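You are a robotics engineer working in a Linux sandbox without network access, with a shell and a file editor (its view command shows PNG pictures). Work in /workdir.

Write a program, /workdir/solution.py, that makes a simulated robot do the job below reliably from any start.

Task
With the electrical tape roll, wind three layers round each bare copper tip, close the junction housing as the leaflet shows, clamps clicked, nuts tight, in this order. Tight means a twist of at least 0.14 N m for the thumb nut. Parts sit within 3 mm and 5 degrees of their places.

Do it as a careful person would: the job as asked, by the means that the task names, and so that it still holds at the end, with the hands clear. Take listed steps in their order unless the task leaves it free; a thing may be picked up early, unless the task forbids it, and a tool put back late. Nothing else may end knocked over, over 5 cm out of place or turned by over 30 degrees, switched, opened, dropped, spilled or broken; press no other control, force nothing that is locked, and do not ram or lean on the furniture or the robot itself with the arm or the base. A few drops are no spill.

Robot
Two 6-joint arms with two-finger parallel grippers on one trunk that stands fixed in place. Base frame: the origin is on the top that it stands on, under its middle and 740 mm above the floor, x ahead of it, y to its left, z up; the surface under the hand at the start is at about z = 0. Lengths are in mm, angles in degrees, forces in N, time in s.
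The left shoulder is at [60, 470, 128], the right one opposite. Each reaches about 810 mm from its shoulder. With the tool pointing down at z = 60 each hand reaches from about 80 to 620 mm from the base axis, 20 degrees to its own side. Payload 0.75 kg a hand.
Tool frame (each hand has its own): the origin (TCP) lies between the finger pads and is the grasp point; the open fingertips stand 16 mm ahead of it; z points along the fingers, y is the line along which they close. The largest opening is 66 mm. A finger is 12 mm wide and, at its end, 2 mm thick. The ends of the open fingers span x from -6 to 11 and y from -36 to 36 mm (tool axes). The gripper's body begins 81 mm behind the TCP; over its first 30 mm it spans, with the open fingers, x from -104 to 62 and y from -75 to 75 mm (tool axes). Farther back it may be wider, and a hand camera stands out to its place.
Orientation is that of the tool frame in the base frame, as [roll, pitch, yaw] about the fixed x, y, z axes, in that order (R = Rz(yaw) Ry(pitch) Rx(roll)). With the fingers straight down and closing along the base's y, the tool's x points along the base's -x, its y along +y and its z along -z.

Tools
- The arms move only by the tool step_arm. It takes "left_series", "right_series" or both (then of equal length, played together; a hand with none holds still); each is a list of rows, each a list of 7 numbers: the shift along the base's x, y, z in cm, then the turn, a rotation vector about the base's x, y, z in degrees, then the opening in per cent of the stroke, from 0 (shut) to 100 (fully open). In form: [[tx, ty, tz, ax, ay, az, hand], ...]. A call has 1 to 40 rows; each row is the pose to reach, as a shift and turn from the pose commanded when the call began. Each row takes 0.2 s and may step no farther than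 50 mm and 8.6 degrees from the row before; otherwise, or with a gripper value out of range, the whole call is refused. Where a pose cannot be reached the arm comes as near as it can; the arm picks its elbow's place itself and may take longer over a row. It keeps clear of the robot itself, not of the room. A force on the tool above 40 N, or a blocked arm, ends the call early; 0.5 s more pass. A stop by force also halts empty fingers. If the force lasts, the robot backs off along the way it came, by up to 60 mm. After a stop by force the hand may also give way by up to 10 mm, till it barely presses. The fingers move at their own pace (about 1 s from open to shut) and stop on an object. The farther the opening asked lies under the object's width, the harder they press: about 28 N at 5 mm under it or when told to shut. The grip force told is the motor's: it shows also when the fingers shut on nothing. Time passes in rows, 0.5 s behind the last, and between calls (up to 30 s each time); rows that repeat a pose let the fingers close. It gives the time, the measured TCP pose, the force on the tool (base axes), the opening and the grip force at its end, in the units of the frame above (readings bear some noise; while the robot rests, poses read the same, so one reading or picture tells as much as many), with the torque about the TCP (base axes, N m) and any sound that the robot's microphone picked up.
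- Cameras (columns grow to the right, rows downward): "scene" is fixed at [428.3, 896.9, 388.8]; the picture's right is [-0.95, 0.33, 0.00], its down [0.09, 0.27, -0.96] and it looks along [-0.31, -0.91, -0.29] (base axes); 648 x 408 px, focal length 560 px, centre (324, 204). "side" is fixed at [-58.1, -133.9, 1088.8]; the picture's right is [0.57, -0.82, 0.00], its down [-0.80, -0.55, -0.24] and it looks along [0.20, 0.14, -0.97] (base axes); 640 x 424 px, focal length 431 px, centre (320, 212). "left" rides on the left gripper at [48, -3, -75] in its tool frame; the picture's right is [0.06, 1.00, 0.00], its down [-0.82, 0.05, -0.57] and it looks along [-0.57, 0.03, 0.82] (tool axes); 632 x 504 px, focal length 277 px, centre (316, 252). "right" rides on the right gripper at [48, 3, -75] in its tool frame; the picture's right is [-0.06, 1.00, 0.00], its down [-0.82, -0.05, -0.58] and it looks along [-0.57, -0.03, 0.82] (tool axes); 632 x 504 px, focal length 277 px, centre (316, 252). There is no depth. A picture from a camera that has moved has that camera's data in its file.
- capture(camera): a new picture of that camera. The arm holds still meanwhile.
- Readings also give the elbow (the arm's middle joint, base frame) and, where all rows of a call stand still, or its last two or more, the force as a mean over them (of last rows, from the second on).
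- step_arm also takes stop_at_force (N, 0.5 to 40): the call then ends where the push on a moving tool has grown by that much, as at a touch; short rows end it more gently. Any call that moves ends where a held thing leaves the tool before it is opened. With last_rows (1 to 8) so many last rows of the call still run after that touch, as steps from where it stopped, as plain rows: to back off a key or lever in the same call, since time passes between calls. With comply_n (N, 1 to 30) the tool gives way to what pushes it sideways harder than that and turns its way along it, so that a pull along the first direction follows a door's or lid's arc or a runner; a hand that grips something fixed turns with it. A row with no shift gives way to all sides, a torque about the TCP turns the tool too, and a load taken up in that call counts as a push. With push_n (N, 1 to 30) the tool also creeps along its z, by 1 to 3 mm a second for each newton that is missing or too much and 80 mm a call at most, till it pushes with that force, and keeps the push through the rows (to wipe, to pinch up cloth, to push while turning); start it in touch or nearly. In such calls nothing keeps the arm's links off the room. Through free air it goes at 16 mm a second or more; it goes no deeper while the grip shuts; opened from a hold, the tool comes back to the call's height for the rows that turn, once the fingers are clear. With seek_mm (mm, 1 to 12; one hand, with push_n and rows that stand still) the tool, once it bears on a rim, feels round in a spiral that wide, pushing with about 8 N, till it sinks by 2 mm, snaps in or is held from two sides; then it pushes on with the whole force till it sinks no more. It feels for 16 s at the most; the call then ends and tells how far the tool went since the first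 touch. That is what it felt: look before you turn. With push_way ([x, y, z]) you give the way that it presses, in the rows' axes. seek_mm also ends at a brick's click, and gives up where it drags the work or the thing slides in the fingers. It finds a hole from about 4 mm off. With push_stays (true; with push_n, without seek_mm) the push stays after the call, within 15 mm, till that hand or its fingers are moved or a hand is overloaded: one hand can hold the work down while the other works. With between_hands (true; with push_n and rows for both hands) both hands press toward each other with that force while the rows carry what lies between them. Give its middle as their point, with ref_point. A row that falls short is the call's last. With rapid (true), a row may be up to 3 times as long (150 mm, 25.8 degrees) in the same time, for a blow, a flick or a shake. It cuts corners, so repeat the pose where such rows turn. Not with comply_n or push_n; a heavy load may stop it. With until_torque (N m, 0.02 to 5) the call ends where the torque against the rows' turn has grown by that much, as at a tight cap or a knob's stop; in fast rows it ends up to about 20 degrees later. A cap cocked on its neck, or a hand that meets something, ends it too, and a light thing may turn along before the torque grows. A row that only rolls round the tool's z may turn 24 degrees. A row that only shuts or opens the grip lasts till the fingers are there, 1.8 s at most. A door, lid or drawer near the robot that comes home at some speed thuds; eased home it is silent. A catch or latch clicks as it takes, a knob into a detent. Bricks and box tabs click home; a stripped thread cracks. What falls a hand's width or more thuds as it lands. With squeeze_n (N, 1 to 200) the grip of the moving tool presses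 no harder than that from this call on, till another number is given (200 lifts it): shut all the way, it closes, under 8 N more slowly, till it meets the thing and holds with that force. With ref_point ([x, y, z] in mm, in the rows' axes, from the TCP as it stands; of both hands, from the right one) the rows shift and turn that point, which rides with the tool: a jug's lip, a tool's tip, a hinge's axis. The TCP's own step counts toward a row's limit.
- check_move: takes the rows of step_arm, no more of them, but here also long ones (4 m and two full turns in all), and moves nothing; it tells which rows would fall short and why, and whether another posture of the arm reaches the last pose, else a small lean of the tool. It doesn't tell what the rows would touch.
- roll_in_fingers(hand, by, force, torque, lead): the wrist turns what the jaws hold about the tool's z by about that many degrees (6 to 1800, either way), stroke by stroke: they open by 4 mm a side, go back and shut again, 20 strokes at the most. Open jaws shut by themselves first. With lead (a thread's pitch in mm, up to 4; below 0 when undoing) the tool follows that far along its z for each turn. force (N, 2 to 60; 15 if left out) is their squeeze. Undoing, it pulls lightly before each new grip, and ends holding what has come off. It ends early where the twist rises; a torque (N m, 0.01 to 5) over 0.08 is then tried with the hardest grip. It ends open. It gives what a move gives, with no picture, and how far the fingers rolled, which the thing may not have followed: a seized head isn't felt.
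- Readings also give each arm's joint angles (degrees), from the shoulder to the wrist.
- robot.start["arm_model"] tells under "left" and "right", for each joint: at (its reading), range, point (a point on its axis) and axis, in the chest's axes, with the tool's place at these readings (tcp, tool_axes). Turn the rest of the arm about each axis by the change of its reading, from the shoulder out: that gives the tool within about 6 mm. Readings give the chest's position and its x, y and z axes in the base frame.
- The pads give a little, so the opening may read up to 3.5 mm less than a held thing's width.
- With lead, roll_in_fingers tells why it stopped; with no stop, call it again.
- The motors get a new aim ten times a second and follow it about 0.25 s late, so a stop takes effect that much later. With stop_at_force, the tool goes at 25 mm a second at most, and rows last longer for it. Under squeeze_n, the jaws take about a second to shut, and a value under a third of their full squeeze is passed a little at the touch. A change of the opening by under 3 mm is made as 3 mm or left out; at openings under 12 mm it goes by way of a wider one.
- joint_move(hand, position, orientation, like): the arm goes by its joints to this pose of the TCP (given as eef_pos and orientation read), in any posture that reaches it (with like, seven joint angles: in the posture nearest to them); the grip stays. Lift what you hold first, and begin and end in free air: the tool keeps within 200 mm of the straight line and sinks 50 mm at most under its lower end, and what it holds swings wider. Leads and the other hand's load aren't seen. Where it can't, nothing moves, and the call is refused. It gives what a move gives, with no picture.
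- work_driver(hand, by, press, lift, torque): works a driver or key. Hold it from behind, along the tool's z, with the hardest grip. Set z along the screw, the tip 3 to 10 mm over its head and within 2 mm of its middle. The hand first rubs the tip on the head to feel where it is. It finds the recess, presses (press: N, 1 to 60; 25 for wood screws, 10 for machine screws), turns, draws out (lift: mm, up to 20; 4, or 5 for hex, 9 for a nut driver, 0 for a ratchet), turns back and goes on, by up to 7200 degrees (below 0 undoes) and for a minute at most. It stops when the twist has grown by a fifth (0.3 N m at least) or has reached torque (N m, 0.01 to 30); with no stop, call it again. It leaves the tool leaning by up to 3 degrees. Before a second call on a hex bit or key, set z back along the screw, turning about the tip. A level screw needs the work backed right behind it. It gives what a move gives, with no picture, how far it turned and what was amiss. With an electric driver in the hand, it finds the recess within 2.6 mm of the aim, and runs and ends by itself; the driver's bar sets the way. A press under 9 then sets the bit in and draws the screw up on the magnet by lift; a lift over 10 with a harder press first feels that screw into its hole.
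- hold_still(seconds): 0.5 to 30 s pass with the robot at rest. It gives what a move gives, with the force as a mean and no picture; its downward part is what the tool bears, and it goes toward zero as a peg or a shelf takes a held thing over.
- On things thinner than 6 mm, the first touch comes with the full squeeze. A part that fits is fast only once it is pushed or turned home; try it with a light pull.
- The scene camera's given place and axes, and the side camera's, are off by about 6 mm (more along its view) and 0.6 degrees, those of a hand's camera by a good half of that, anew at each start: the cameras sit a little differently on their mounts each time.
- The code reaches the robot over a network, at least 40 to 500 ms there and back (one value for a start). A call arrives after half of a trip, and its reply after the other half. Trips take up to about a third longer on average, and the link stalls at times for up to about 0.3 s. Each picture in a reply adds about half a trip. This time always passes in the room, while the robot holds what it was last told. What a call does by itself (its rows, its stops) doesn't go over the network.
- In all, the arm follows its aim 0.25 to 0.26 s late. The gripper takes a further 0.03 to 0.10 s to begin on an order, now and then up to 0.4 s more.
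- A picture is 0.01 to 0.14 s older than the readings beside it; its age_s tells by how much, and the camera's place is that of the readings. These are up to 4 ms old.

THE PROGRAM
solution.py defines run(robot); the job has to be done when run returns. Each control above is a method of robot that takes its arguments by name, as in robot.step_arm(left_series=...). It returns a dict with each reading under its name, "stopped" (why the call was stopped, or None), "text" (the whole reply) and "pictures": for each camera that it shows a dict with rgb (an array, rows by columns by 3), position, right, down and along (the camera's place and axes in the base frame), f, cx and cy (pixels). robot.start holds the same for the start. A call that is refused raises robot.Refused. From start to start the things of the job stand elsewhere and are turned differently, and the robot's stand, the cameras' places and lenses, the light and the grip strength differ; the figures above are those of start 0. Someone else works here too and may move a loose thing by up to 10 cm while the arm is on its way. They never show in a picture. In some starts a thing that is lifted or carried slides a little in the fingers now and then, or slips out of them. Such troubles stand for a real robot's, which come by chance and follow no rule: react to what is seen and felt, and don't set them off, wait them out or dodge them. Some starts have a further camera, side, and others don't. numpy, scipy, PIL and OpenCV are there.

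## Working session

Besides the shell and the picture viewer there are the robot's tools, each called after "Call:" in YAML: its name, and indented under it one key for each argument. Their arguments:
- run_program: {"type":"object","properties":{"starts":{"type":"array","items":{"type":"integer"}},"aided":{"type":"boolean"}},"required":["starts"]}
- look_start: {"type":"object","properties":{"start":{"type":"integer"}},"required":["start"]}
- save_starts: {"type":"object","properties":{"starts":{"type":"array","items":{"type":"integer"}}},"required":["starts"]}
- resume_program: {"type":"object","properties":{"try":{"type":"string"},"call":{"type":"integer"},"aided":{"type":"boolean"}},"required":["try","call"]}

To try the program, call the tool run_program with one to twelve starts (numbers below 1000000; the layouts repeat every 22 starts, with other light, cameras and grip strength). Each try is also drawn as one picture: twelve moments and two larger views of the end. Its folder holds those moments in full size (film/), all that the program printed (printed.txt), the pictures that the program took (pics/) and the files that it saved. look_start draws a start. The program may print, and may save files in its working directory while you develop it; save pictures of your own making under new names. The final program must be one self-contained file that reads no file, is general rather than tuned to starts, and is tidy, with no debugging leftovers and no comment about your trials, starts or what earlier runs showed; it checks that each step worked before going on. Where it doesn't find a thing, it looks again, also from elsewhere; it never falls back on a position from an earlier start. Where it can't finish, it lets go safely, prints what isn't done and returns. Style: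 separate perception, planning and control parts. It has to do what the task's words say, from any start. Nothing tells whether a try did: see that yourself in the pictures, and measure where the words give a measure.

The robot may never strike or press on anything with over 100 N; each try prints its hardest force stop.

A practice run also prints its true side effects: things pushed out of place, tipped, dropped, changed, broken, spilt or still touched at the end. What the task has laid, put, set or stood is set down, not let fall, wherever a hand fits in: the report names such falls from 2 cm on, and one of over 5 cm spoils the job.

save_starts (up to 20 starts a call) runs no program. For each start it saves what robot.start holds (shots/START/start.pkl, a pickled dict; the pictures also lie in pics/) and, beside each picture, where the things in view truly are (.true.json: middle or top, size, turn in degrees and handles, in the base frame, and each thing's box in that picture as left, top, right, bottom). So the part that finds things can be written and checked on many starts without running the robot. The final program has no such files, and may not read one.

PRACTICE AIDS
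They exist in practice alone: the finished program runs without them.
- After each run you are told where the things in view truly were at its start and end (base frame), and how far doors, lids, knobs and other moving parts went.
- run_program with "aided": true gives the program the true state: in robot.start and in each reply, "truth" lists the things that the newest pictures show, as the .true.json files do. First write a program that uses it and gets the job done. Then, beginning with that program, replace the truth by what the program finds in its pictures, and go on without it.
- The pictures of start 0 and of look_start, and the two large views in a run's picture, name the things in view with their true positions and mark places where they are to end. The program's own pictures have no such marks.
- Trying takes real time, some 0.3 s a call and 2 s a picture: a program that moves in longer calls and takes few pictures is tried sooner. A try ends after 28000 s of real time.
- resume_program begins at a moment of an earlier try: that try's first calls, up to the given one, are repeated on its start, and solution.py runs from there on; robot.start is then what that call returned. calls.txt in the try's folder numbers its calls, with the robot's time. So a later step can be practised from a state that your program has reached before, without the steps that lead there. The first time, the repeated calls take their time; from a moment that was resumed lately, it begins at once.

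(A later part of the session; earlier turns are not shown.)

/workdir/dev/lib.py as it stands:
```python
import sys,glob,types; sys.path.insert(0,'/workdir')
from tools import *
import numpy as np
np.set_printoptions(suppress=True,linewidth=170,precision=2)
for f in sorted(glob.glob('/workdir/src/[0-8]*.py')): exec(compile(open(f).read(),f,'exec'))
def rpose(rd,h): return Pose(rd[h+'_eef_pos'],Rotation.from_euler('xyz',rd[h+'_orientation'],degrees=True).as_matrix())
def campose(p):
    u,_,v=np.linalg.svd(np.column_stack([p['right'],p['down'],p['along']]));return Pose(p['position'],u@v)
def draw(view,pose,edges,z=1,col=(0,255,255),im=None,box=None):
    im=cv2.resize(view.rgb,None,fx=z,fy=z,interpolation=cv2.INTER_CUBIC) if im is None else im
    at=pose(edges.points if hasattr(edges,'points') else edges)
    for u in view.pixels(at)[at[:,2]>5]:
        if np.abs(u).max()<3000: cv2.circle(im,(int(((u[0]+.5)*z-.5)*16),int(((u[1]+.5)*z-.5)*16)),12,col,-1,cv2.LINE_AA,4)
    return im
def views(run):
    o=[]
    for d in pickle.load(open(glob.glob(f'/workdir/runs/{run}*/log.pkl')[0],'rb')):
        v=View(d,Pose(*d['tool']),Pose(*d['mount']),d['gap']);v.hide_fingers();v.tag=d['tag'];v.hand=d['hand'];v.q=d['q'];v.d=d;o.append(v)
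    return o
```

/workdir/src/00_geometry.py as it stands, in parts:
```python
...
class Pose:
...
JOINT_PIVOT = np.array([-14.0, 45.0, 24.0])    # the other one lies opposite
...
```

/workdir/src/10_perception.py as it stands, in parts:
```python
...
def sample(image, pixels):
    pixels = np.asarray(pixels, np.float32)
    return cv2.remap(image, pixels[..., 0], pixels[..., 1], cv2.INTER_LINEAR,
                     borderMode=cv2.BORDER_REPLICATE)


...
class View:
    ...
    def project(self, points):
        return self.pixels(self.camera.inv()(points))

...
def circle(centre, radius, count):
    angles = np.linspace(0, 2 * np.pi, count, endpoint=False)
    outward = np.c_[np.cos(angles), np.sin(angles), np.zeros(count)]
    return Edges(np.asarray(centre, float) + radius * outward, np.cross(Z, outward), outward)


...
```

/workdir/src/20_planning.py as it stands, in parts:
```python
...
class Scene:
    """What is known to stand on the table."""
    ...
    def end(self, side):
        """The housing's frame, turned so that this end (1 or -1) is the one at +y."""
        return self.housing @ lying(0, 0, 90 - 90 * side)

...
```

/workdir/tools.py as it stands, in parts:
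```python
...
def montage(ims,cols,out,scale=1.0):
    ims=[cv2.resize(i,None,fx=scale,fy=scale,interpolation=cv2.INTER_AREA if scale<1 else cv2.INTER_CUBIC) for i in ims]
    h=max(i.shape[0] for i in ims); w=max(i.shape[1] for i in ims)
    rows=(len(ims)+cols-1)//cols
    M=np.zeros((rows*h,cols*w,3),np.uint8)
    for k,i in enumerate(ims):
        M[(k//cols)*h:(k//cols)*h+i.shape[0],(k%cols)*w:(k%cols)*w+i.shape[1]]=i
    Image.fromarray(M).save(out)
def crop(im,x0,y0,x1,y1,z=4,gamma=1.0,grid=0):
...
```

```bash
cd /workdir; grep -v '^   \(fit\|housing\)' runs/011_start22/trace.txt | cut -c1-220 | head -170
```

```text
#0 l sweep [201.4 593.4 248.1] t 13.2
#1 l sweep [196.7 468.1 250.1] t 15.5
#2 l sweep [200.9 348.7 248. ] t 17.8
#3 l sweep [201.8 229.  249.8] t 20.0
#4 l sweep [202.8 110.1 247.3] t 22.3
#5 l sweep [199.9  -0.4 247.9] t 24.4
#6 r sweep [ 201.1 -590.2  246.5] t 30.9
#7 r sweep [ 198.  -469.3  251. ] t 33.1
#8 r sweep [ 201.7 -348.9  247.9] t 35.5
#9 r sweep [ 200.1 -229.1  249.8] t 37.8
#10 r sweep [ 201.3 -110.3  249.1] t 40.0
#11 r sweep [200.5   1.4 248.4] t 42.1
#12 r calibrate [228.7 -67.2 166.1] t 49.0
#13 r calibrate [187.7 -56.1 150. ] t 51.8
#14 r calibrate [ 197.7 -125.2  152.4] t 55.3
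#15 r calibrate [ 169.9 -128.1  144.7] t 58.2
#16 r calibrate [ 176.8 -205.8  133.4] t 60.8
#17 l calibrate [226.2  32.5 164.1] t 69.9
#18 l calibrate [187.5  25.1 144.1] t 72.6
#19 l calibrate [197.1  92.3 153.3] t 75.9
#20 l calibrate [169.1  96.7 142.6] t 78.8
#21 l calibrate [176.9 174.8 133.2] t 81.4
H [178.8   3.2   0. ] 1.0002323333246184 [('lead clamp', array([ 73.5, 169.3,   7.6])), ('thumb nut', array([305.2,  24.9,   7.8])), ('lead clamp', array([ 85.2, 292. ,   6.4])), ('thumb nut', array([  59.5, -272.5,    7
plan tape roll [ 122.  -218.1    8.3] -> 7.4 right direct [178.8   3.2   0. ] 49 [-0.1  0.3 -1. ] [ 0.2  0.2 -1. ] 1.4s
#22 r track [ 120.4 -216.2   62.7] t 92.3
#23 l sweep [200.2 588.5 249.6] t 100.5
#24 l sweep [198.5 471.5 251. ] t 102.9
#25 l sweep [199.8 348.4 248.5] t 105.2
#26 l sweep [202.2 229.6 250. ] t 107.5
#27 l sweep [198.7 110.1 247.6] t 109.8
#28 l sweep [199.7  -1.1 249. ] t 112.0
#29 r sweep [ 201.1 -590.8  249.9] t 121.0
#30 r sweep [ 198.2 -467.9  251.3] t 123.3
#31 r sweep [ 199.  -348.2  248.1] t 125.7
#32 r sweep [ 202.4 -230.7  250.1] t 128.0
#33 r sweep [ 201.1 -111.2  248.6] t 130.3
#34 r sweep [201.8   0.2 246.5] t 132.5
plan tape roll [ 122.  -217.5    8.5] -> 7.4 right direct [178.8   3.2   0. ] 49 [-0.   0.3 -1. ] [ 0.2  0.2 -1. ] 1.3s
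#35 r track [ 122.1 -215.    65.5] t 140.8
#36 l sweep [200.9 590.2 250.7] t 148.9
#37 l sweep [198.4 469.6 252.1] t 151.3
#38 l sweep [201.3 350.1 248.3] t 153.6
#39 l sweep [201.  228.9 247.2] t 155.9
#40 l sweep [199.5 109.  248.1] t 158.3
#41 l sweep [201.5   1.9 250.1] t 160.4
#42 r sweep [ 201.7 -591.   250.4] t 169.3
#43 r sweep [ 197.5 -470.5  251.1] t 171.5
#44 r sweep [ 202.6 -349.8  247.6] t 173.9
#45 r sweep [ 197.4 -228.3  248.7] t 176.2
#46 r sweep [ 200.5 -110.9  248.7] t 178.6
#47 r sweep [200.5   0.  247.6] t 180.7
plan tape roll [ 121.7 -217.8    8.5] -> 7.4 right direct [178.8   3.2   0. ] 49 [ 0.1  0.2 -1. ] [ 0.2  0.2 -1. ] 1.8s
#48 r track [ 121.1 -215.9   65.5] t 189.1
#49 r track [ 124.5 -216.2   44.4] t 191.2
#50 r look_at_held [ 125.6 -215.7   47.1] t 198.5
#51 r look_at_held [233.2 -40.2 142.5] t 205.6
#52 r look_at_held [229.5 -40.3 108.3] t 210.9
press [ 4.4 -1.8 -2.3 -0.2 -0.3 -0.5] [221.9 -42.2 105. ] F [ 4.2  7.2 -1. ] M [-0.05  0.01  0.  ] gap 47.4
#53 r press [221.9 -42.2 105. ] t 213.8
#54 r back [228.8 -38.4 106.4] t 216.5
turn 1.00 [-4.7  1.5 -3.7 -0.6  0.3  0.3] [231.5 -38.5 103.7] F [ 0.7  6.4 -0.2] M [-0.03 -0.01 -0.05] gap 47.4
#55 r look_at_held [231.5 -38.5 103.7] t 223.9
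turn 2.00 [-5.4  1.1 -3.2 -0.5  0.5  0.1] [232.8 -38.9 104.1] F [ 0.2  6.3 -0.3] M [-0.05  0.01 -0.04] gap 47.4
#56 r look_at_held [232.8 -38.9 104.1] t 231.3
turn 3.00 [-6.9  1.8 -3.6 -0.5  0.7  0.3] [233.4 -38.1 103.7] F [ 0.9  7.  -0.4] M [-0.04  0.04 -0.03] gap 47.4
#57 r look_at_held [233.4 -38.1 103.7] t 238.7
turn 3.28 [-0.3  2.2  0.1  0.4 -0.2  0.2] [185.9 -84.6 107.4] F [3.1 7.9 0. ] M [0.   0.02 0.05] gap 47.4
#58 r look_at_held [185.9 -84.6 107.4] t 241.9
lift 40 [185.5 -84.8 145.6] F [ 0.4  2.1 -5.7] M [ 0.07 -0.07 -0.02] gap 47.4
[([194.0, -45.0, 62.0], None, None, None, -0.0), ([166.0, 45.0, 62.0], None, None, None, 0.0)]
lift 90 [186.2 -84.4 193.5] F [ 0.3  1.4 -5.5] M [ 0.05 -0.04 -0.02] gap 47.4
[([194.0, -45.0, 62.0], None, None, None, -0.0), ([166.0, 45.0, 62.0], None, None, None, 0.0)]
lift 130 [185.4 -84.8 233.5] F [-0.2  0.7 -6.5] M [ 0.08 -0.03 -0.04] gap 47.4
[([194.0, -45.0, 62.0], None, None, None, -0.0), ([166.0, 45.0, 62.0], None, None, None, 0.0)]
lift 170 [184.7 -84.9 274.2] F [-1.3 -4.2 -6.8] M [ 0.06 -0.04 -0.01] gap 47.4
[([194.0, -45.0, 62.0], None, None, None, -0.0), ([166.0, 45.0, 62.0], None, None, None, 0.0)]
lift 215 [185.7 -85.8 322.4] F [-2.5 -6.4 -5.7] M [ 0.06  0.02 -0.04] gap 47.4
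[([194.0, -45.0, 62.0], None, None, None, -0.0), ([166.0, 45.0, 62.0], None, None, None, 0.0)]
#59 r look_at_held [203.3  48.9 146.8] t 257.7
#60 r look_at_held [200.4  50.  108. ] t 262.9
press [ 4.1 -2.3 -6.  -0.9  0.1 -0.3] [192.2  46.9 101.3] F [3.9 7.5 0.2] M [-0.04  0.02  0.03] gap 47.4
#61 r press [192.2  46.9 101.3] t 265.8
#62 r back [198.4  49.9 105.8] t 268.5
  >> 273.1 r stopped in row 17 (right hand): the force on the tool passed its limit at 49 N (the readings are from after the stop); the commanded pose is now the measured one
turn 1.00 [-19.6 -23.1   6.   -3.   -2.5  -5.3] [186.5  26.8 113.3] F [0.8 4.9 4.5] M [-0.05  0.12  0.14] gap 47.4
#63 r look_at_held [186.5  26.8 113.3] t 273.1
turn 2.00 [-6.9  2.6  3.6  0.6  0.8  0.4] [201.8  51.8 111. ] F [0.1 9.3 1. ] M [-0.06  0.02 -0.07] gap 47.4
#64 r look_at_held [201.8  51.8 111. ] t 280.5
turn 3.00 [-7.   1.7  3.2  0.4  0.6  0.3] [203.6  51.1 110.5] F [0.  9.1 0.5] M [-0.09  0.   -0.04] gap 47.7
#65 r look_at_held [203.6  51.1 110.5] t 287.9
turn 3.28 [-0.1  0.8  7.5  1.1  0.2 -0.1] [156.9   3.7 115.1] F [ 1.5  6.6 -1.4] M [0.07 0.02 0.06] gap 47.7
#66 r look_at_held [156.9   3.7 115.1] t 291.0
lift 40 [156.7   5.7 158. ] F [ 0.6  3.1 -5.4] M [ 0.05 -0.05 -0.06] gap 47.7
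[([166.0, 45.0, 62.0], None, None, None, 0.2), ([194.0, -45.0, 62.0], None, None, None, -0.0)]
lift 90 [156.7   5.6 206.9] F [ 0.9  2.1 -5.1] M [-0.02 -0.02 -0.06] gap 47.7
[([166.0, 45.0, 62.0], None, None, None, 0.2), ([194.0, -45.0, 62.0], None, None, None, -0.0)]
lift 130 [156.6   5.2 252.1] F [-1.6 -6.6 -7.7] M [ 0.06  0.05 -0.02] gap 47.7
[([166.0, 45.0, 62.0], None, None, None, 0.3), ([194.0, -45.0, 62.0], None, None, None, -0.0)]
lift 170 [156.8   5.6 294.9] F [-0.7 -7.8 -5.4] M [ 0.    0.04 -0.07] gap 47.7
[([166.0, 45.0, 62.0], None, None, None, 0.3), ([194.0, -45.0, 62.0], None, None, None, -0.0)]
lift 215 [157.4   6.6 339.9] F [-2.1 -8.8 -7.3] M [ 0.06  0.02 -0.02] gap 47.7
[([166.0, 45.0, 62.0], None, None, None, 0.3), ([194.0, -45.0, 62.0], None, None, None, -0.0)]
#67 r look_at_held [ 124.8 -215.3   48.4] t 310.3
#68 l sight_housing [169.4  70.2 140.9] t 336.1
#69 l sight_housing [167.6  71.7  82.8] t 341.3
bend miss [-1.6  1.5 -9.   0.9  0.6 -0.1] [170.3   7.3  42.7] F [-1.1  5.3 15. ] M [ 0.18  0.16 -0.13] gap 0.0
#70 l bent [171.8   7.   96.9] t 355.4
[([194.0, -45.0, 62.0], None, None, None, -0.0), ([166.0, 7.0, 24.0], None, None, None, 90.0)]
#71 r sight_housing [193.8 -67.2 125.1] t 367.3
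#72 r sight_housing [198.1 -64.8  81.5] t 374.9
bend miss [-1.2 -1.9 -8.7 -1.   0.2  0.1] [198.1  -0.4  42.4] F [ 0.1 -6.2 17.6] M [-0.06  0.14  0.06] gap 0.0
#73 r bent [200.5  -1.3  97. ] t 389.8
[([194.0, -7.0, 24.0], None, None, None, 90.0), ([166.0, 7.0, 24.0], None, None, None, 90.0)]
plan lead clamp [ 73.3 169.6   7.4] -> 6.1 left stop [300. -40.   8.] 40 [-0.  0. -1.] [-0. -0. -1.] 9.4s
plan lead clamp [ 85.6 291.7   6.9] -> 6.1 left stop [300. -40.   8.] 40 [-0.  0. -1.] [-0. -0. -1.] 9.4s
#74 l track [ 74.  163.   61.8] t 420.0
#75 l track [ 75.9 164.   43.3] t 425.5
#76 l look_at_held [ 75.3 164.6  43. ] t 435.0
#77 l look_at_held [300.  -33.2  40.5] t 448.2
plan lead clamp [301.1 -40.9   8. ] -> 7.3 right stop [ 240. -220.   10.] 40 [-0.   0.6 -0.8] [-0.   0.8 -0.6] 10.1s
plan lead clamp [ 85.6 291.7   6.9] -> 6.6 left stop [340. 140.   8.] 40 [-0.  0. -1.] [-0.  0. -1.] 9.5s
#78 r track [301.4 -54.1  55.1] t 497.0
#79 r track [298.6 -55.2  32.9] t 514.6
#80 r look_at_held [299.4 -67.7  33.5] t 537.0
#81 r look_at_held [ 239.  -228.6   53. ] t 550.6
plan lead clamp [ 239.2 -219.7   10. ] -> 9.1 right direct [176.8 115.7  21.9] 40 [-0.   0.3 -0.9] [-0.   0.3 -0.9] 0.2s
plan lead clamp [ 85.6 291.7   6.9] -> 7.4 left stop [100. 220.   8.] 40 [-0.  0. -1.] [ 0.  0. -1.] 9.9s
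#82 r track [ 237.8 -218.9   66.1] t 583.1
#83 r track [ 238.4 -220.2   47.2] t 593.0
#84 r look_at_held [ 236.2 -222.3   47.2] t 608.5
#85 r look_at_held [176.7 114.9  66.9] t 618.6
#86 r look_at_held [176.3 114.9  54. ] t 624.1
#87 r look_at_held [176.5 114.8  52.6] t 651.5
#88 r look_at_held [176.8 115.5  55.6] t 676.5
#89 r look_at_held [176.4 115.4  52.1] t 686.2
on [-0.1  1.2  1.2  0.4 -0.1  0.1] [176.7 116.3  36.5] F [-0.9 -1.8 10.9] M [-0.1  -0.07 -0.12] gap 39.4
clamp z -6: [-0.1  1.3  1.2  0.6 -0.   0.2] [176.7 116.3  36.5] F [ 0.1 -0.3 10.4] M [-0.21 -0.01 -0.09] gap 39.4
clamp z -9: [-0.1  1.2  1.2  0.9 -0.3 -0.1] [176.7 116.2  36.5] F [ 1.5 -1.6 12. ] M [-0.17 -0.01 -0.02] gap 39.4
clamp z -12: [-0.1  1.2  1.2  1.  -0.1  0.1] [176.7 116.2  36.5] F [-0.3 -5.  15. ] M [-0.36 -0.02 -0.09] gap 39.4
clamp z -15: [-0.1  1.2  1.2  1.1 -0.2  0.2] [176.7 116.2  36.5] F [-1.6 -7.6 17.1] M [-0.33  0.01 -0.06] gap 39.4
#90 r look_at_held [176.7 116.2  36.5] t 708.8
#91 r after [175.5 114.2  69.9] t 712.7
[([180.0, 112.0, 23.0], 0, -90.0, [13.0, 33.0], None), ([93.0, 289.0, 8.0], 90, 99.0, [0.0, 16.0], None)]
```

```bash
cd /workdir; grep -n -A3 '^#22 \|^#35 \|^#48 \|^#49 \|^#5[0-9] \|^#6[0-7] ' runs/011_start22/trace.txt | grep 'fit\|housing\|#' | cut -c1-200 | head -90
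```

```text
43:#22 r track [ 120.4 -216.2   62.7] t 92.3
44-   fit tape roll  [ 1.5 -0.4  0.5  1.8 -1.6 -0.3] 0.56 101
45-#23 l sweep [200.2 588.5 249.6] t 100.5
46-#24 l sweep [198.5 471.5 251. ] t 102.9
58:#35 r track [ 122.1 -215.    65.5] t 140.8
59-   fit tape roll  [ 1.5 -2.1  1.6  0.3 -2.6 -1.8] 0.56 101
60-#36 l sweep [200.9 590.2 250.7] t 148.9
61-#37 l sweep [198.4 469.6 252.1] t 151.3
73:#48 r track [ 121.1 -215.9   65.5] t 189.1
74-   fit tape roll  [ 2.3  0.3 -0.   0.   0.7 -0.1] 0.73 132
75:#49 r track [ 124.5 -216.2   44.4] t 191.2
76-   fit tape roll  [ 0.1  0.3  0.2 -0.5 -0.1  0.1] 0.82 148
77:#50 r look_at_held [ 125.6 -215.7   47.1] t 198.5
78-   fit tape roll held [ 0.1  0.   0.8 -0.1 -0.5  0. ] 0.88 144
79:#51 r look_at_held [233.2 -40.2 142.5] t 205.6
80-   fit tape roll held [ 0.   0.1  0.   0.4 -0.  -0.2] 0.90 146
81-   housing [-0.23  0.04 -0.26 -0.    0.04  0.04] 0.93 240
82:#52 r look_at_held [229.5 -40.3 108.3] t 210.9
83-   fit tape roll held [-0.1 -0.2  0.1 -0.5  0.   0. ] 0.93 152
84-   housing [ 0.31  0.01 -0.38 -0.02 -0.    0.02] 0.90 140
86:#53 r press [221.9 -42.2 105. ] t 213.8
87:#54 r back [228.8 -38.4 106.4] t 216.5
89:#55 r look_at_held [231.5 -38.5 103.7] t 223.9
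90-   fit tape roll held [-0.  -0.   0.  -0.2 -0.   0.1] 0.89 144
91-   housing [-0.44 -0.02  0.06  0.07 -0.09  0.07] 0.86 108
93:#56 r look_at_held [232.8 -38.9 104.1] t 231.3
94-   fit tape roll held [-0.  -0.   0.   0.  -0.   0.1] 0.88 142
95-   housing [ 0.04 -0.28  0.06 -0.02 -0.12  0.04] 0.85 104
97:#57 r look_at_held [233.4 -38.1 103.7] t 238.7
98-   fit tape roll held [-0.  -0.   0.  -0.   0.1  0. ] 0.86 138
99-   housing [-0.15 -0.1  -0.08  0.03 -0.12  0.07] 0.84 102
101:#58 r look_at_held [185.9 -84.6 107.4] t 241.9
102-   fit tape roll held [ 0.   0.1 -0.   0.2  0.   0. ] 0.93 152
103-   housing [-0.45 -0.04 -0.66  0.09 -0.04 -0.07] 0.93 172
114:#59 r look_at_held [203.3  48.9 146.8] t 257.7
115-   fit tape roll held [ 0.1  0.   0.1  0.2 -0.3 -0. ] 0.85 137
116-   housing [ 0.11 -0.72  0.22  0.01 -0.06 -0.07] 0.97 145
117:#60 r look_at_held [200.4  50.  108. ] t 262.9
118-   fit tape roll held [-0.   0.1 -0.1  0.1  0.4 -0.3] 0.96 157
119-   housing [-0.23 -0.19  0.07  0.15 -0.14  0.06] 0.87 123
121:#61 r press [192.2  46.9 101.3] t 265.8
122:#62 r back [198.4  49.9 105.8] t 268.5
125:#63 r look_at_held [186.5  26.8 113.3] t 273.1
126-   fit tape roll held [ 0.  -0.  -0.1 -0.1 -0.1 -0.1] 0.88 143
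127-   housing [ 0.04  0.09 -0.26  0.12  0.01 -0.1 ] 0.86 151
129:#64 r look_at_held [201.8  51.8 111. ] t 280.5
130-   fit tape roll held [-0.  -0.   0.2  0.3 -0.2  0.1] 0.84 135
131-   housing [-0.12  0.04  0.08  0.06 -0.07 -0.02] 0.91 124
133:#65 r look_at_held [203.6  51.1 110.5] t 287.9
134-   fit tape roll held [-0.2 -0.  -0.3  1.3 -0.2 -0.2] 0.80 132
135-   housing [-0.22 -0.01 -0.13  0.08 -0.05  0.03] 0.88 121
137:#66 r look_at_held [156.9   3.7 115.1] t 291.0
138-   fit tape roll held [ 0.2  0.   0.1  0.1 -0.8 -0.2] 0.90 147
139-   housing [ 0.16 -0.1  -0.32  0.03 -0.01  0.17] 0.78 213
150:#67 r look_at_held [ 124.8 -215.3   48.4] t 310.3
151-   fit tape roll held [-0.  -0.1  0.  -0.3 -0.  -0.3] 0.93 152
152-   housing [-0.67 -0.29 -0.61  0.01  0.   -0.07] 0.65 175
153-#68 l sight_housing [169.4  70.2 140.9] t 336.1
```

```bash
cd /workdir; cat > /tmp/a.py <<'E'
exec(open('/workdir/dev/lib.py').read())
V=views('011')
montage([V[i].rgb for i in (22,48,60,61,62,63)],3,'/tmp/m.png',0.8)
E
python /tmp/a.py
```

```text
(no output)
```

View /tmp/m.png

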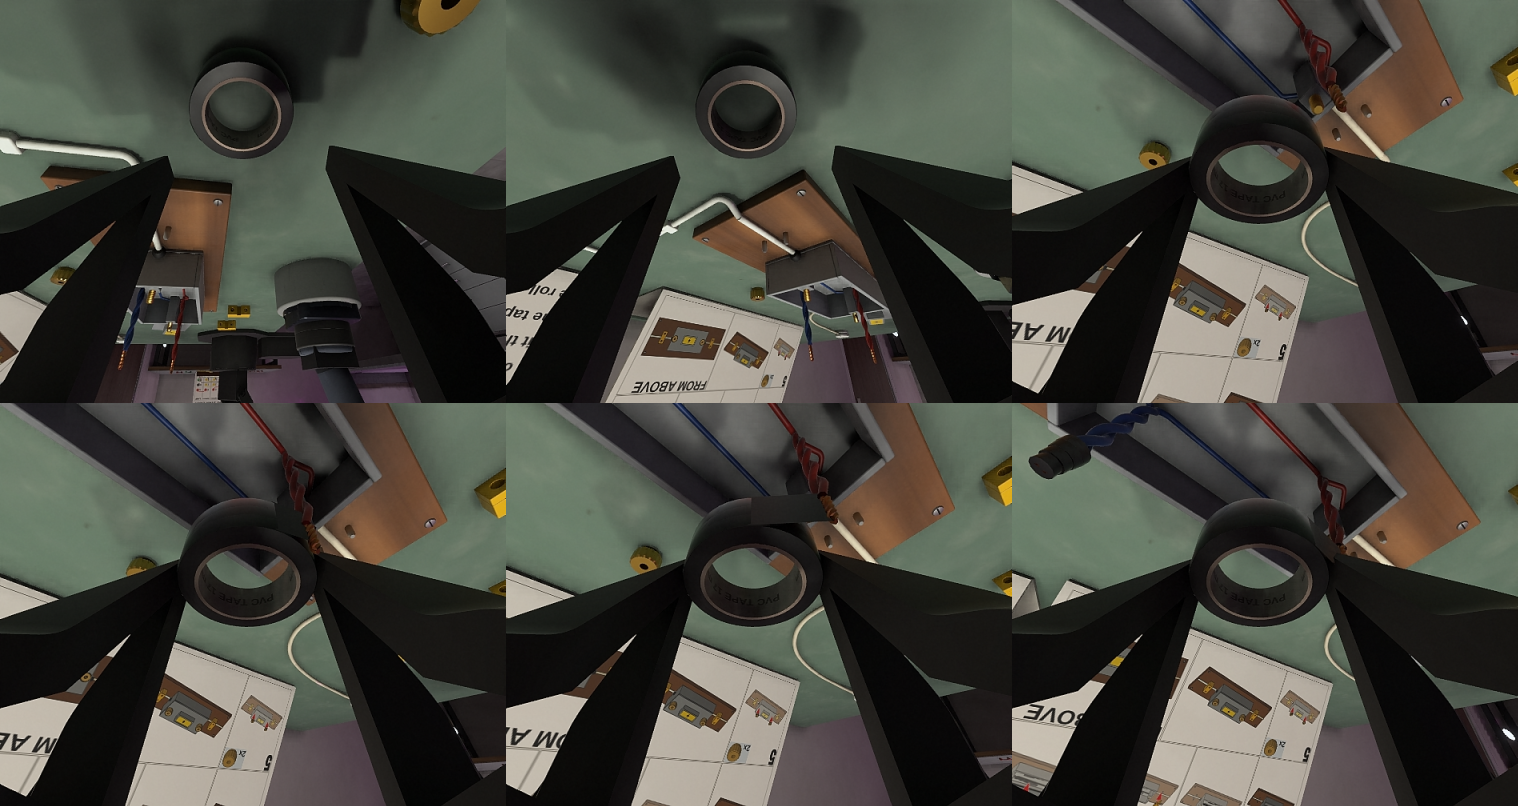

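```bash
cd /workdir; ls pics /tmp/*.png | head -50; cat > /tmp/a.py <<'E'
exec(open('/workdir/dev/lib.py').read())
V=views('011')
montage([V[i].rgb for i in (12,13,17,18)],2,'/tmp/m.png',1.3)
E
python /tmp/a.py
```

```text
/tmp/m.png

pics:
a.png
m1.png
m2.png
m3.png
```

View /tmp/m.png

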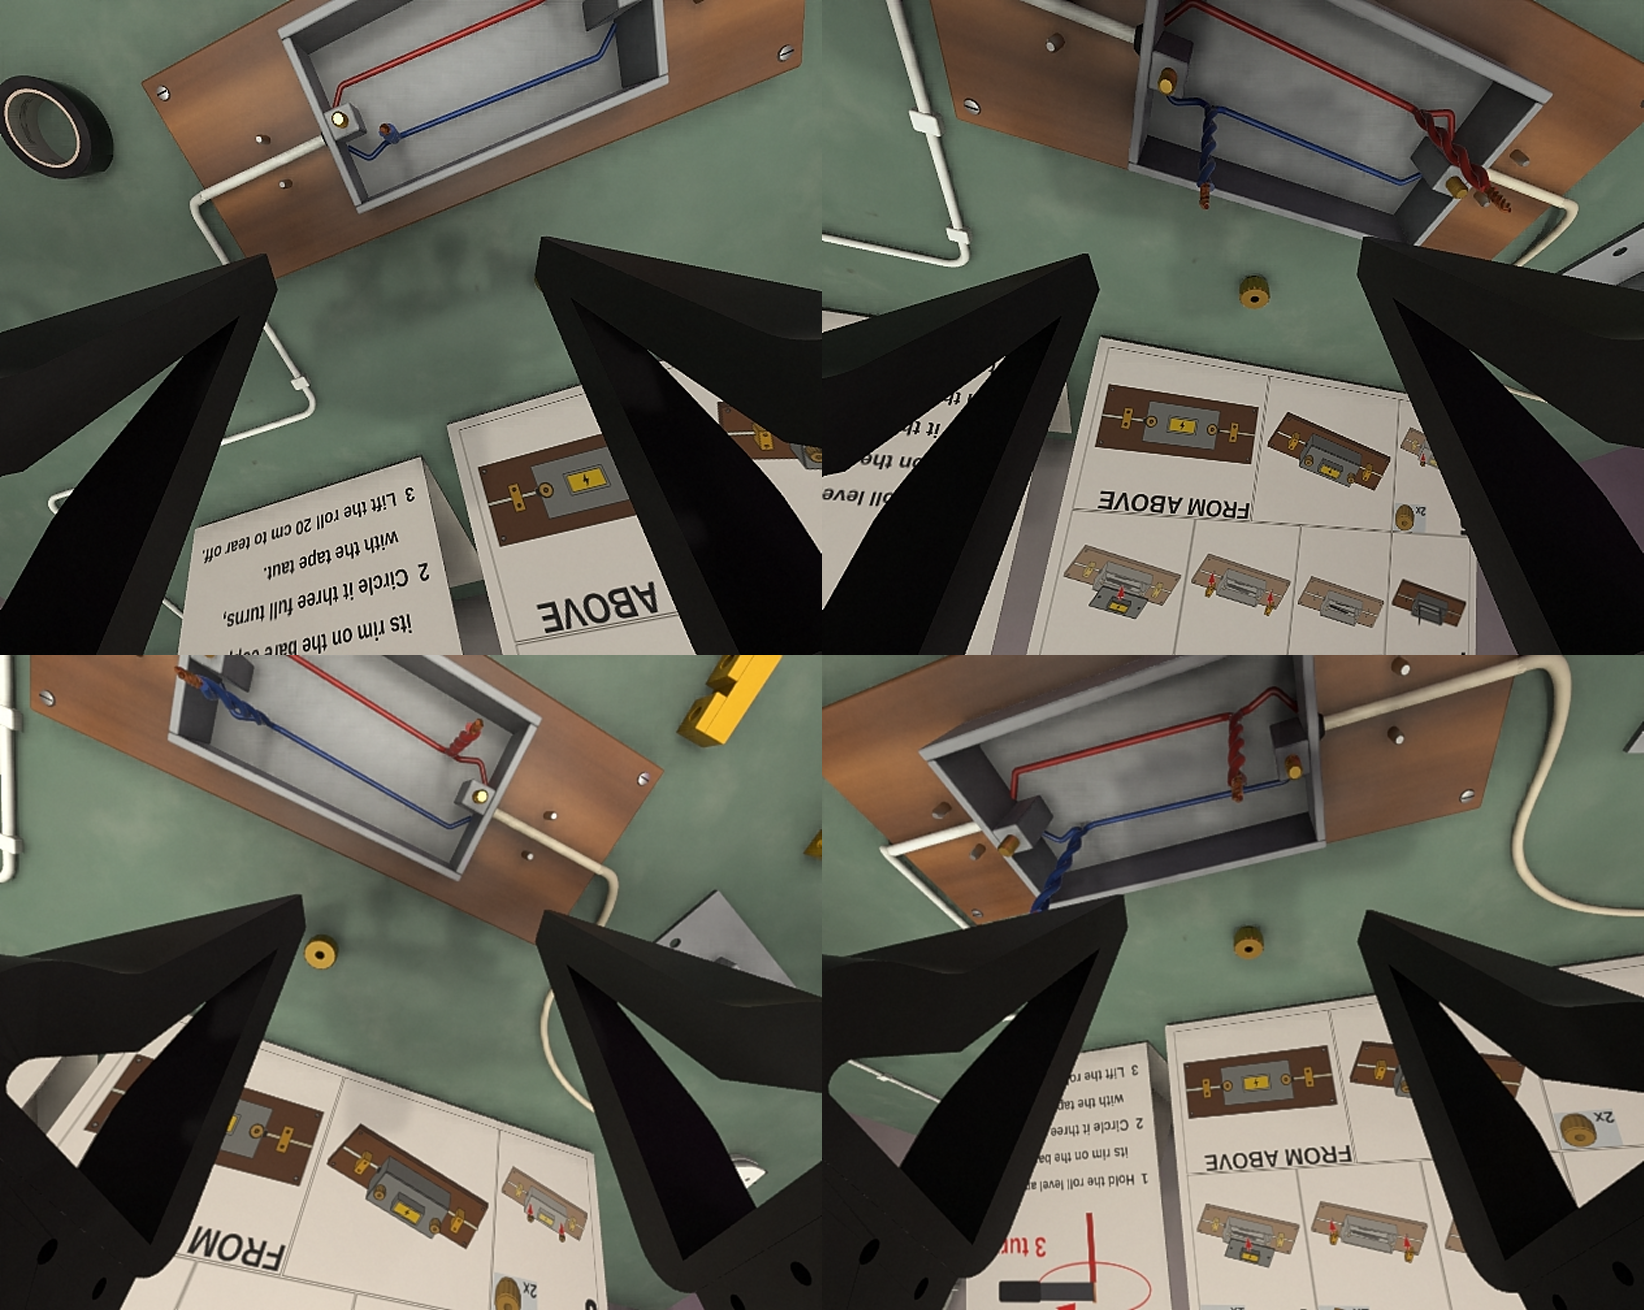

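```bash
cd /workdir; grep 'turn \|press\|^#' runs/009_start25/trace.txt | sed -n 24,100p | cut -c1-130; cat > /tmp/a.py <<'E'
exec(open('/workdir/dev/lib.py').read())
V=views('009')
ims=[]
for i in range(27,60):
    v=V[i];H=Pose(*v.d['H']);sc=Scene(H)
    side=-1 if i<46 else 1
    u=v.project(sc.end(side)(JOINT_PIVOT+Z*71.75)).round().astype(int)
    if not(40<u[0]<590 and 40<u[1]<460): continue
    c=crop(v.rgb,u[0]-40,u[1]-40,u[0]+40,u[1]+40,3,0.55);cv2.putText(c,str(i),(5,20),0,0.6,(255,255,0),1);ims.append(c)
montage(ims,7,'/tmp/m.png',1)
E
python /tmp/a.py
```

```text
#23 r track [ 225.6 -449.7   42.6] t 86.3
#24 r look_at_held [ 224.6 -447.9   44.8] t 97.6
#25 r look_at_held [ 235.7 -144.2  146.7] t 103.5
#26 r look_at_held [ 235.9 -144.7  146.1] t 103.5
#27 r look_at_held [ 231.7 -143.6  106. ] t 109.1
press [ 4.6 -1.6 -0.5  0.1 -0.4 -0.6] [ 223.4 -145.1  105.9] F [ 6.2  4.5 -0.9] M [ 0.1  -0.07  0.01] gap 48.0
#28 r press [ 223.4 -145.1  105.9] t 111.6
#29 r back [ 229.5 -142.   108. ] t 113.9
turn 0.50 [ 2.  -1.1  1.2  0.4 -0.3 -0.6] [ 156.3 -144.1  107.6] F [ 1.  -4.  -1.5] M [0.09 0.08 0.04] gap 48.0
#30 r look_at_held [ 156.3 -144.1  107.6] t 117.8
turn 1.00 [-5.4  0.4 -1.  -0.2  0.3  0.1] [ 231.9 -143.2  105.6] F [ 2.7  5.7 -0.5] M [-0.01  0.08 -0.08] gap 48.0
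#31 r look_at_held [ 231.9 -143.2  105.6] t 121.8
turn 1.50 [ 2.5 -1.   0.9  0.3 -0.4 -0.3] [ 154.8 -144.   107.4] F [ 0.9 -4.9 -1.7] M [0.04 0.02 0.04] gap 48.0
#32 r look_at_held [ 154.8 -144.   107.4] t 125.7
turn 2.00 [-5.7  1.6 -1.6 -0.3  0.4  0. ] [ 233.8 -141.9  104.4] F [ 1.2  5.8 -1.1] M [-0.11  0.03 -0.07] gap 48.0
#33 r look_at_held [ 233.8 -141.9  104.4] t 129.7
turn 2.50 [ 3.8 -2.4  2.2  0.3 -0.7 -0.4] [ 154.1 -145.3  108.4] F [ 1.6 -4.7 -0.9] M [0.06 0.05 0.06] gap 48.0
#34 r look_at_held [ 154.1 -145.3  108.4] t 133.6
turn 2.75 [-0.3 -1.7  1.1 -0.5 -0.1 -0.3] [195.3 -99.4 107.6] F [-2.9 -7.6 -1.4] M [ 0.01 -0.06 -0.03] gap 48.0
#35 r look_at_held [195.3 -99.4 107.6] t 136.2
turn 2.85 [-4.2  0.9  1.  -0.3 -0.   0. ] [ 218.3 -105.4  107.2] F [-0.2  2.5  0.5] M [-0.09  0.   -0.07] gap 48.0
#36 r look_at_held [ 218.3 -105.4  107.2] t 137.9
turn 2.95 [-5.2  2.1 -1.5 -0.5  0.2  0. ] [ 234.1 -127.1  104.7] F [0.6 5.3 0. ] M [-0.06  0.04 -0.04] gap 48.0
#37 r look_at_held [ 234.1 -127.1  104.7] t 139.6
turn 3.05 [-6.1  2.7 -1.1  0.1  0.1  0.5] [ 233.1 -155.1  105. ] F [ 1.   6.2 -0.6] M [-0.04  0.07 -0.08] gap 48.0
#38 r look_at_held [ 233.1 -155.1  105. ] t 141.1
turn 3.15 [-2.9  3.3 -0.   0.2  0.1  0.3] [ 219.4 -177.7  106.3] F [ 3.   6.4 -0.2] M [-0.06  0.01  0.06] gap 48.0
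#39 r look_at_held [ 219.4 -177.7  106.3] t 142.8
turn 3.25 [-1.8  2.4  1.3  0.8 -0.1  0.1] [ 193.1 -187.5  107.7] F [2.9 6.4 0.3] M [-0.02  0.06  0.09] gap 48.0
#40 r look_at_held [ 193.1 -187.5  107.7] t 144.6
turn 3.35 [ 1.3  1.6  2.8  0.9 -0.5 -0.1] [ 169.  -179.2  108.9] F [ 0.4 -2.8 -0.9] M [0.04 0.01 0.05] gap 48.0
#41 r look_at_held [ 169.  -179.2  108.9] t 146.3
turn 3.50 [ 3.3 -0.8  1.7  0.5 -0.4 -0.4] [ 151.8 -143.6  107.7] F [ 1.1 -4.5 -2. ] M [0.09 0.04 0.06] gap 48.0
#42 r look_at_held [ 151.8 -143.6  107.7] t 148.2
turn 3.75 [-0.5 -2.4  1.2 -0.6  0.  -0.4] [195.2 -98.  107.3] F [-2.5 -7.3 -0.9] M [ 0.01 -0.06  0.01] gap 48.0
#43 r look_at_held [195.2 -98.  107.3] t 150.7
turn 4.00 [-7.6  1.9 -2.3 -0.3  0.6  0. ] [ 236.  -141.6  103.7] F [ 0.3  6.1 -0.9] M [-0.04  0.1  -0.09] gap 48.0
#44 r look_at_held [ 236.  -141.6  103.7] t 153.4
turn 4.28 [-0.3  2.3  0.9  0.6 -0.4 -0. ] [ 185.6 -188.7  107.1] F [2.9 7.2 0.9] M [-0.02  0.05  0.02] gap 48.0
#45 r look_at_held [ 185.6 -188.7  107.1] t 156.2
#46 r look_at_held [207.4 -53.1 147.7] t 169.6
#47 r look_at_held [207.2 -53.1 148.1] t 169.6
#48 r look_at_held [204.2 -55.1 104.9] t 177.2
#49 r look_at_held [203.7 -54.7 104.6] t 183.2
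#50 r look_at_held [204.8 -53.5 106.1] t 189.1
press [ 3.7 -0.5 -0.4 -0.2 -0.4 -0.2] [195.4 -53.5 105.3] F [ 3.6  5.9 -0.9] M [ 0.01 -0.01  0.09] gap 48.0
#51 r press [195.4 -53.5 105.3] t 191.8
#52 r back [203.4 -52.1 108.7] t 194.1
turn 0.25 [-0.8  2.3  3.   0.6  0.1  0.3] [167.2 -91.1 108.7] F [2.1 7.9 0.1] M [-0.03  0.05  0.06] gap 48.0
#53 r look_at_held [167.2 -91.1 108.7] t 196.6
turn 0.50 [ 4.5 -0.8  3.7  0.6 -0.5 -0.3] [131.6 -53.5 109.8] F [ 0.8 -6.2 -1.6] M [ 0.07 -0.08  0.07] gap 48.0
#54 r look_at_held [131.6 -53.5 109.8] t 199.2
turn 0.75 [ 0.5 -2.   2.1 -0.1 -0.1 -0.3] [169.  -13.4 108.3] F [-1.7 -8.6 -1.8] M [ 0.04 -0.04 -0.06] gap 48.0
#55 r look_at_held [169.  -13.4 108.3] t 201.7
turn 1.00 [-5.   1.9 -0.3 -0.2  0.3  0.2] [205.4 -51.2 105.5] F [1.4 7.5 0.6] M [-0.07 -0.01 -0.07] gap 48.0
#56 r look_at_held [205.4 -51.2 105.5] t 204.2
turn 1.50 [ 4.6 -1.7  2.3  0.4 -0.5 -0.5] [129.9 -54.2 108.1] F [ 1.1 -5.7 -1.9] M [0.07 0.01 0.06] gap 48.0
#57 r look_at_held [129.9 -54.2 108.1] t 208.2
turn 2.00 [-5.6  0.6 -0.4 -0.2  0.2  0.2] [206.6 -52.7 105.6] F [-0.5  7.3 -0.4] M [-0.07  0.01 -0.05] gap 48.0
#58 r look_at_held [206.6 -52.7 105.6] t 212.1
turn 2.50 [ 4.8 -2.   2.4  0.3 -0.4 -0.5] [128.1 -54.6 108.2] F [ 1.1 -6.1 -1.6] M [0.07 0.03 0.01] gap 48.0
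#59 r look_at_held [128.1 -54.6 108.2] t 216.0
turn 3.00 [-6.5  1.4 -1.2 -0.3  0.2  0.4] [207.6 -51.9 105. ] F [ 0.5  6.8 -0.2] M [-0.07 -0.02 -0.06] gap 48.0
#60 r look_at_held [207.6 -51.9 105. ] t 220.0
turn 3.28 [-0.3  0.9  2.2  0.8 -0.2  0.1] [158.9 -97.7 108. ] F [ 3.   8.2 -0.8] M [-0.04  0.03  0.04] gap 48.0
#61 r look_at_held [158.9 -97.7 108. ] t 222.7
#62 r look_at_held [ 226.  -447.5   42.2] t 238.6
#63 l sight_housing [168.1 -32.9 132.4] t 259.1
#64 l sight_housing [169.6 -32.   83.1] t 268.5
#65 l bent [171.1 -94.6 102. ] t 281.3
#66 r sight_housing [ 194.6 -169.2  142.2] t 291.4
#67 r sight_housing [ 197.1 -169.1   82.3] t 297.1
#68 r bent [ 200.3 -106.5   99.2] t 309.7
#69 l track [ 11.1 227.4  61.8] t 342.8
#70 l track [ 13.8 230.4  44.7] t 345.3
#71 l look_at_held [ 14.1 230.4  42.6] t 352.6
#72 l look_at_held [295.6 -56.7  43.1] t 372.8
```

View /tmp/m.png

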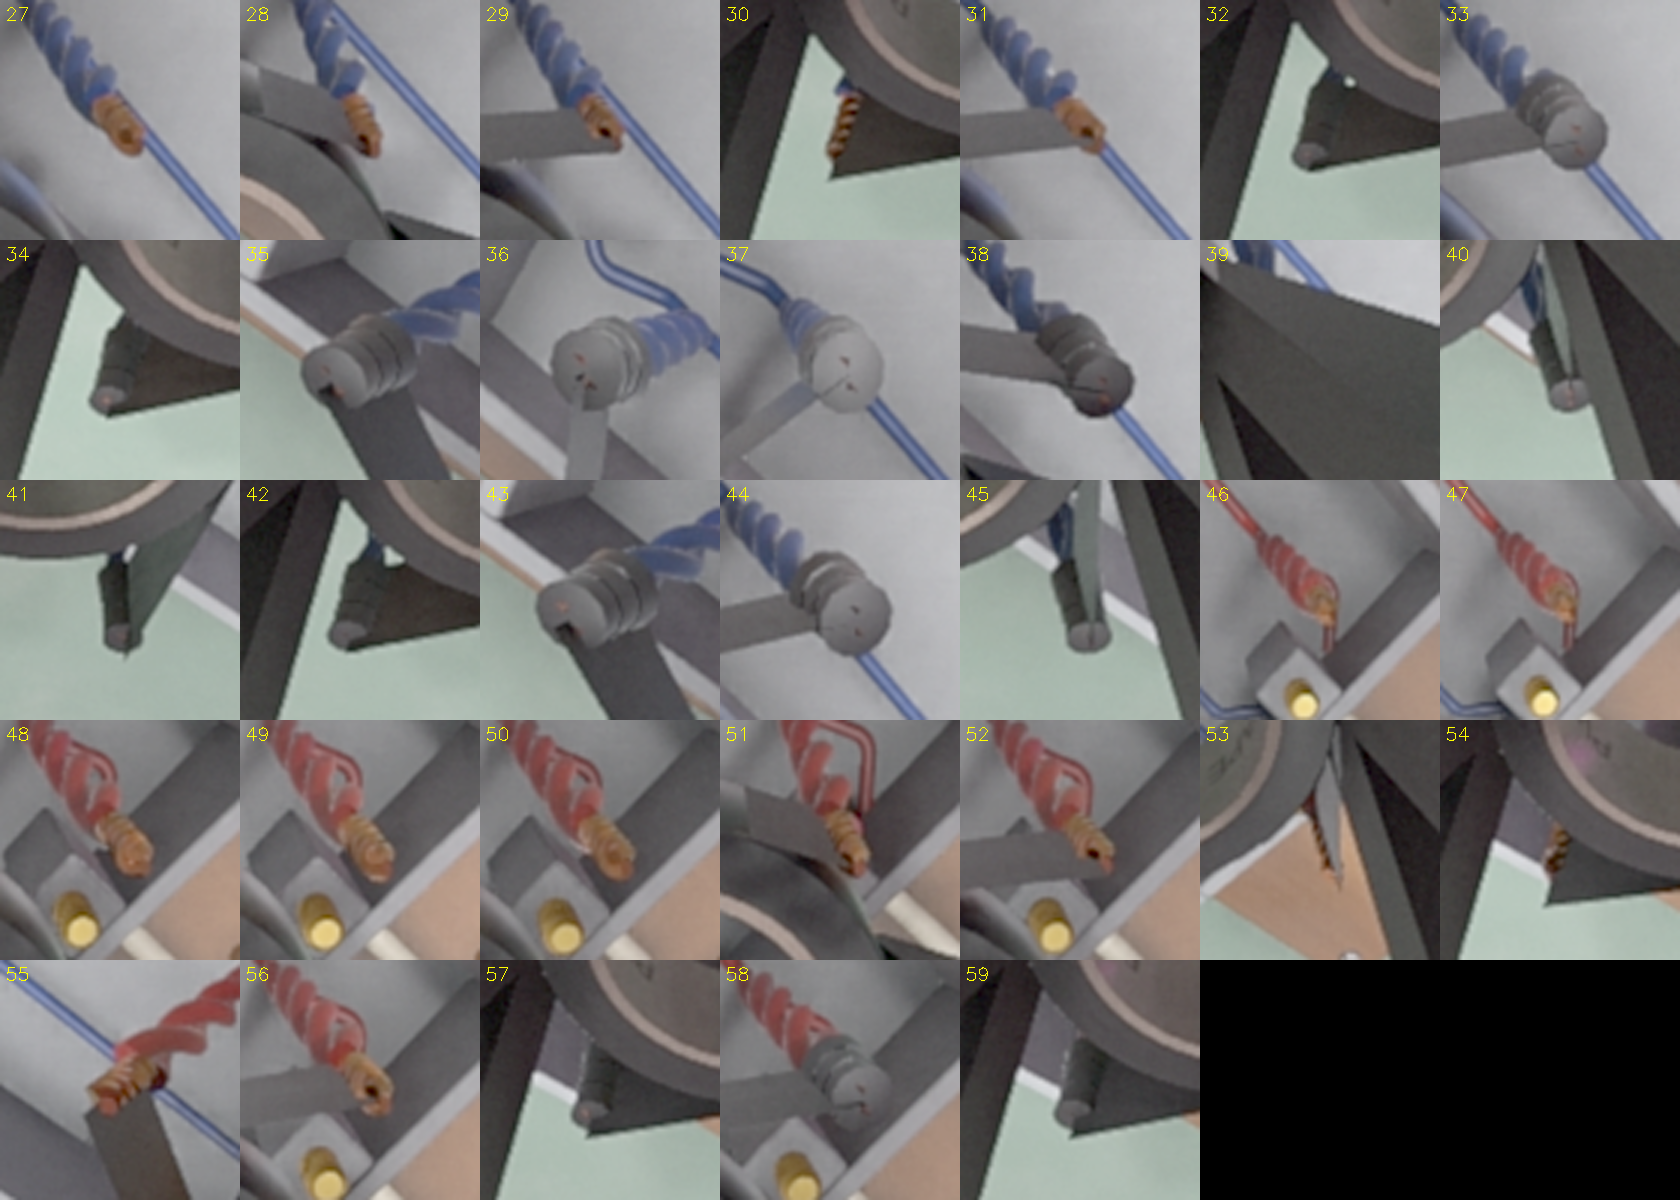

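```bash
cd /workdir; cat > /tmp/a.py <<'E'
exec(open('/workdir/dev/lib.py').read())
V=views('009')
ims=[]
for i,t in [(32,1.5),(33,2),(34,2.5),(35,2.75),(36,2.85),(37,2.95),(38,3.05),(40,3.25),(41,3.35),(42,3.5),(43,3.75),(44,4),(45,4.28),(57,1.5),(58,2),(59,2.5),(60,3),(61,3.28)]:
    v=V[i];H=Pose(*v.d['H']);sc=Scene(H)
    side=-1 if i<46 else 1
    top=sc.end(side)(JOINT_PIVOT+Z*78)
    g=np.meshgrid(np.arange(-8,8,.06)+top[0],np.arange(-8,8,.06)+top[1])
    im=sample(v.rgb.astype(np.float32),v.project(np.dstack([*g,np.full(g[0].shape,top[2])])))
    im=(255*(im/255)**.55).astype(np.uint8)
    gr=cv2.GaussianBlur(im.mean(2).astype(np.float32),(0,0),2)
    best=(0,)
    a=np.linspace(0,2*np.pi,60,endpoint=False);d=np.c_[np.cos(a),np.sin(a)]
    for cx in range(100,168,2):
      for cy in range(100,168,2):
        rs=np.arange(44,80)
        P=np.array([cx,cy])+rs[:,None,None]*d
        pr=sample(gr,P);s=np.sqrt(np.abs(pr[4:]-pr[:-4])).mean(1);k=s.argmax()
        if s[k]>best[0]: best=(s[k],cx,cy,rs[k+2])
    cv2.circle(im,best[1:3],int(best[3]),(255,255,0),1)
    cv2.putText(im,'%s %.2f'%(t,best[3]*.12),(5,20),0,0.6,(255,0,0),2);ims.append(im)
montage(ims,6,'/tmp/m.png',1)
E
python /tmp/a.py
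```

```text
(no output)
```

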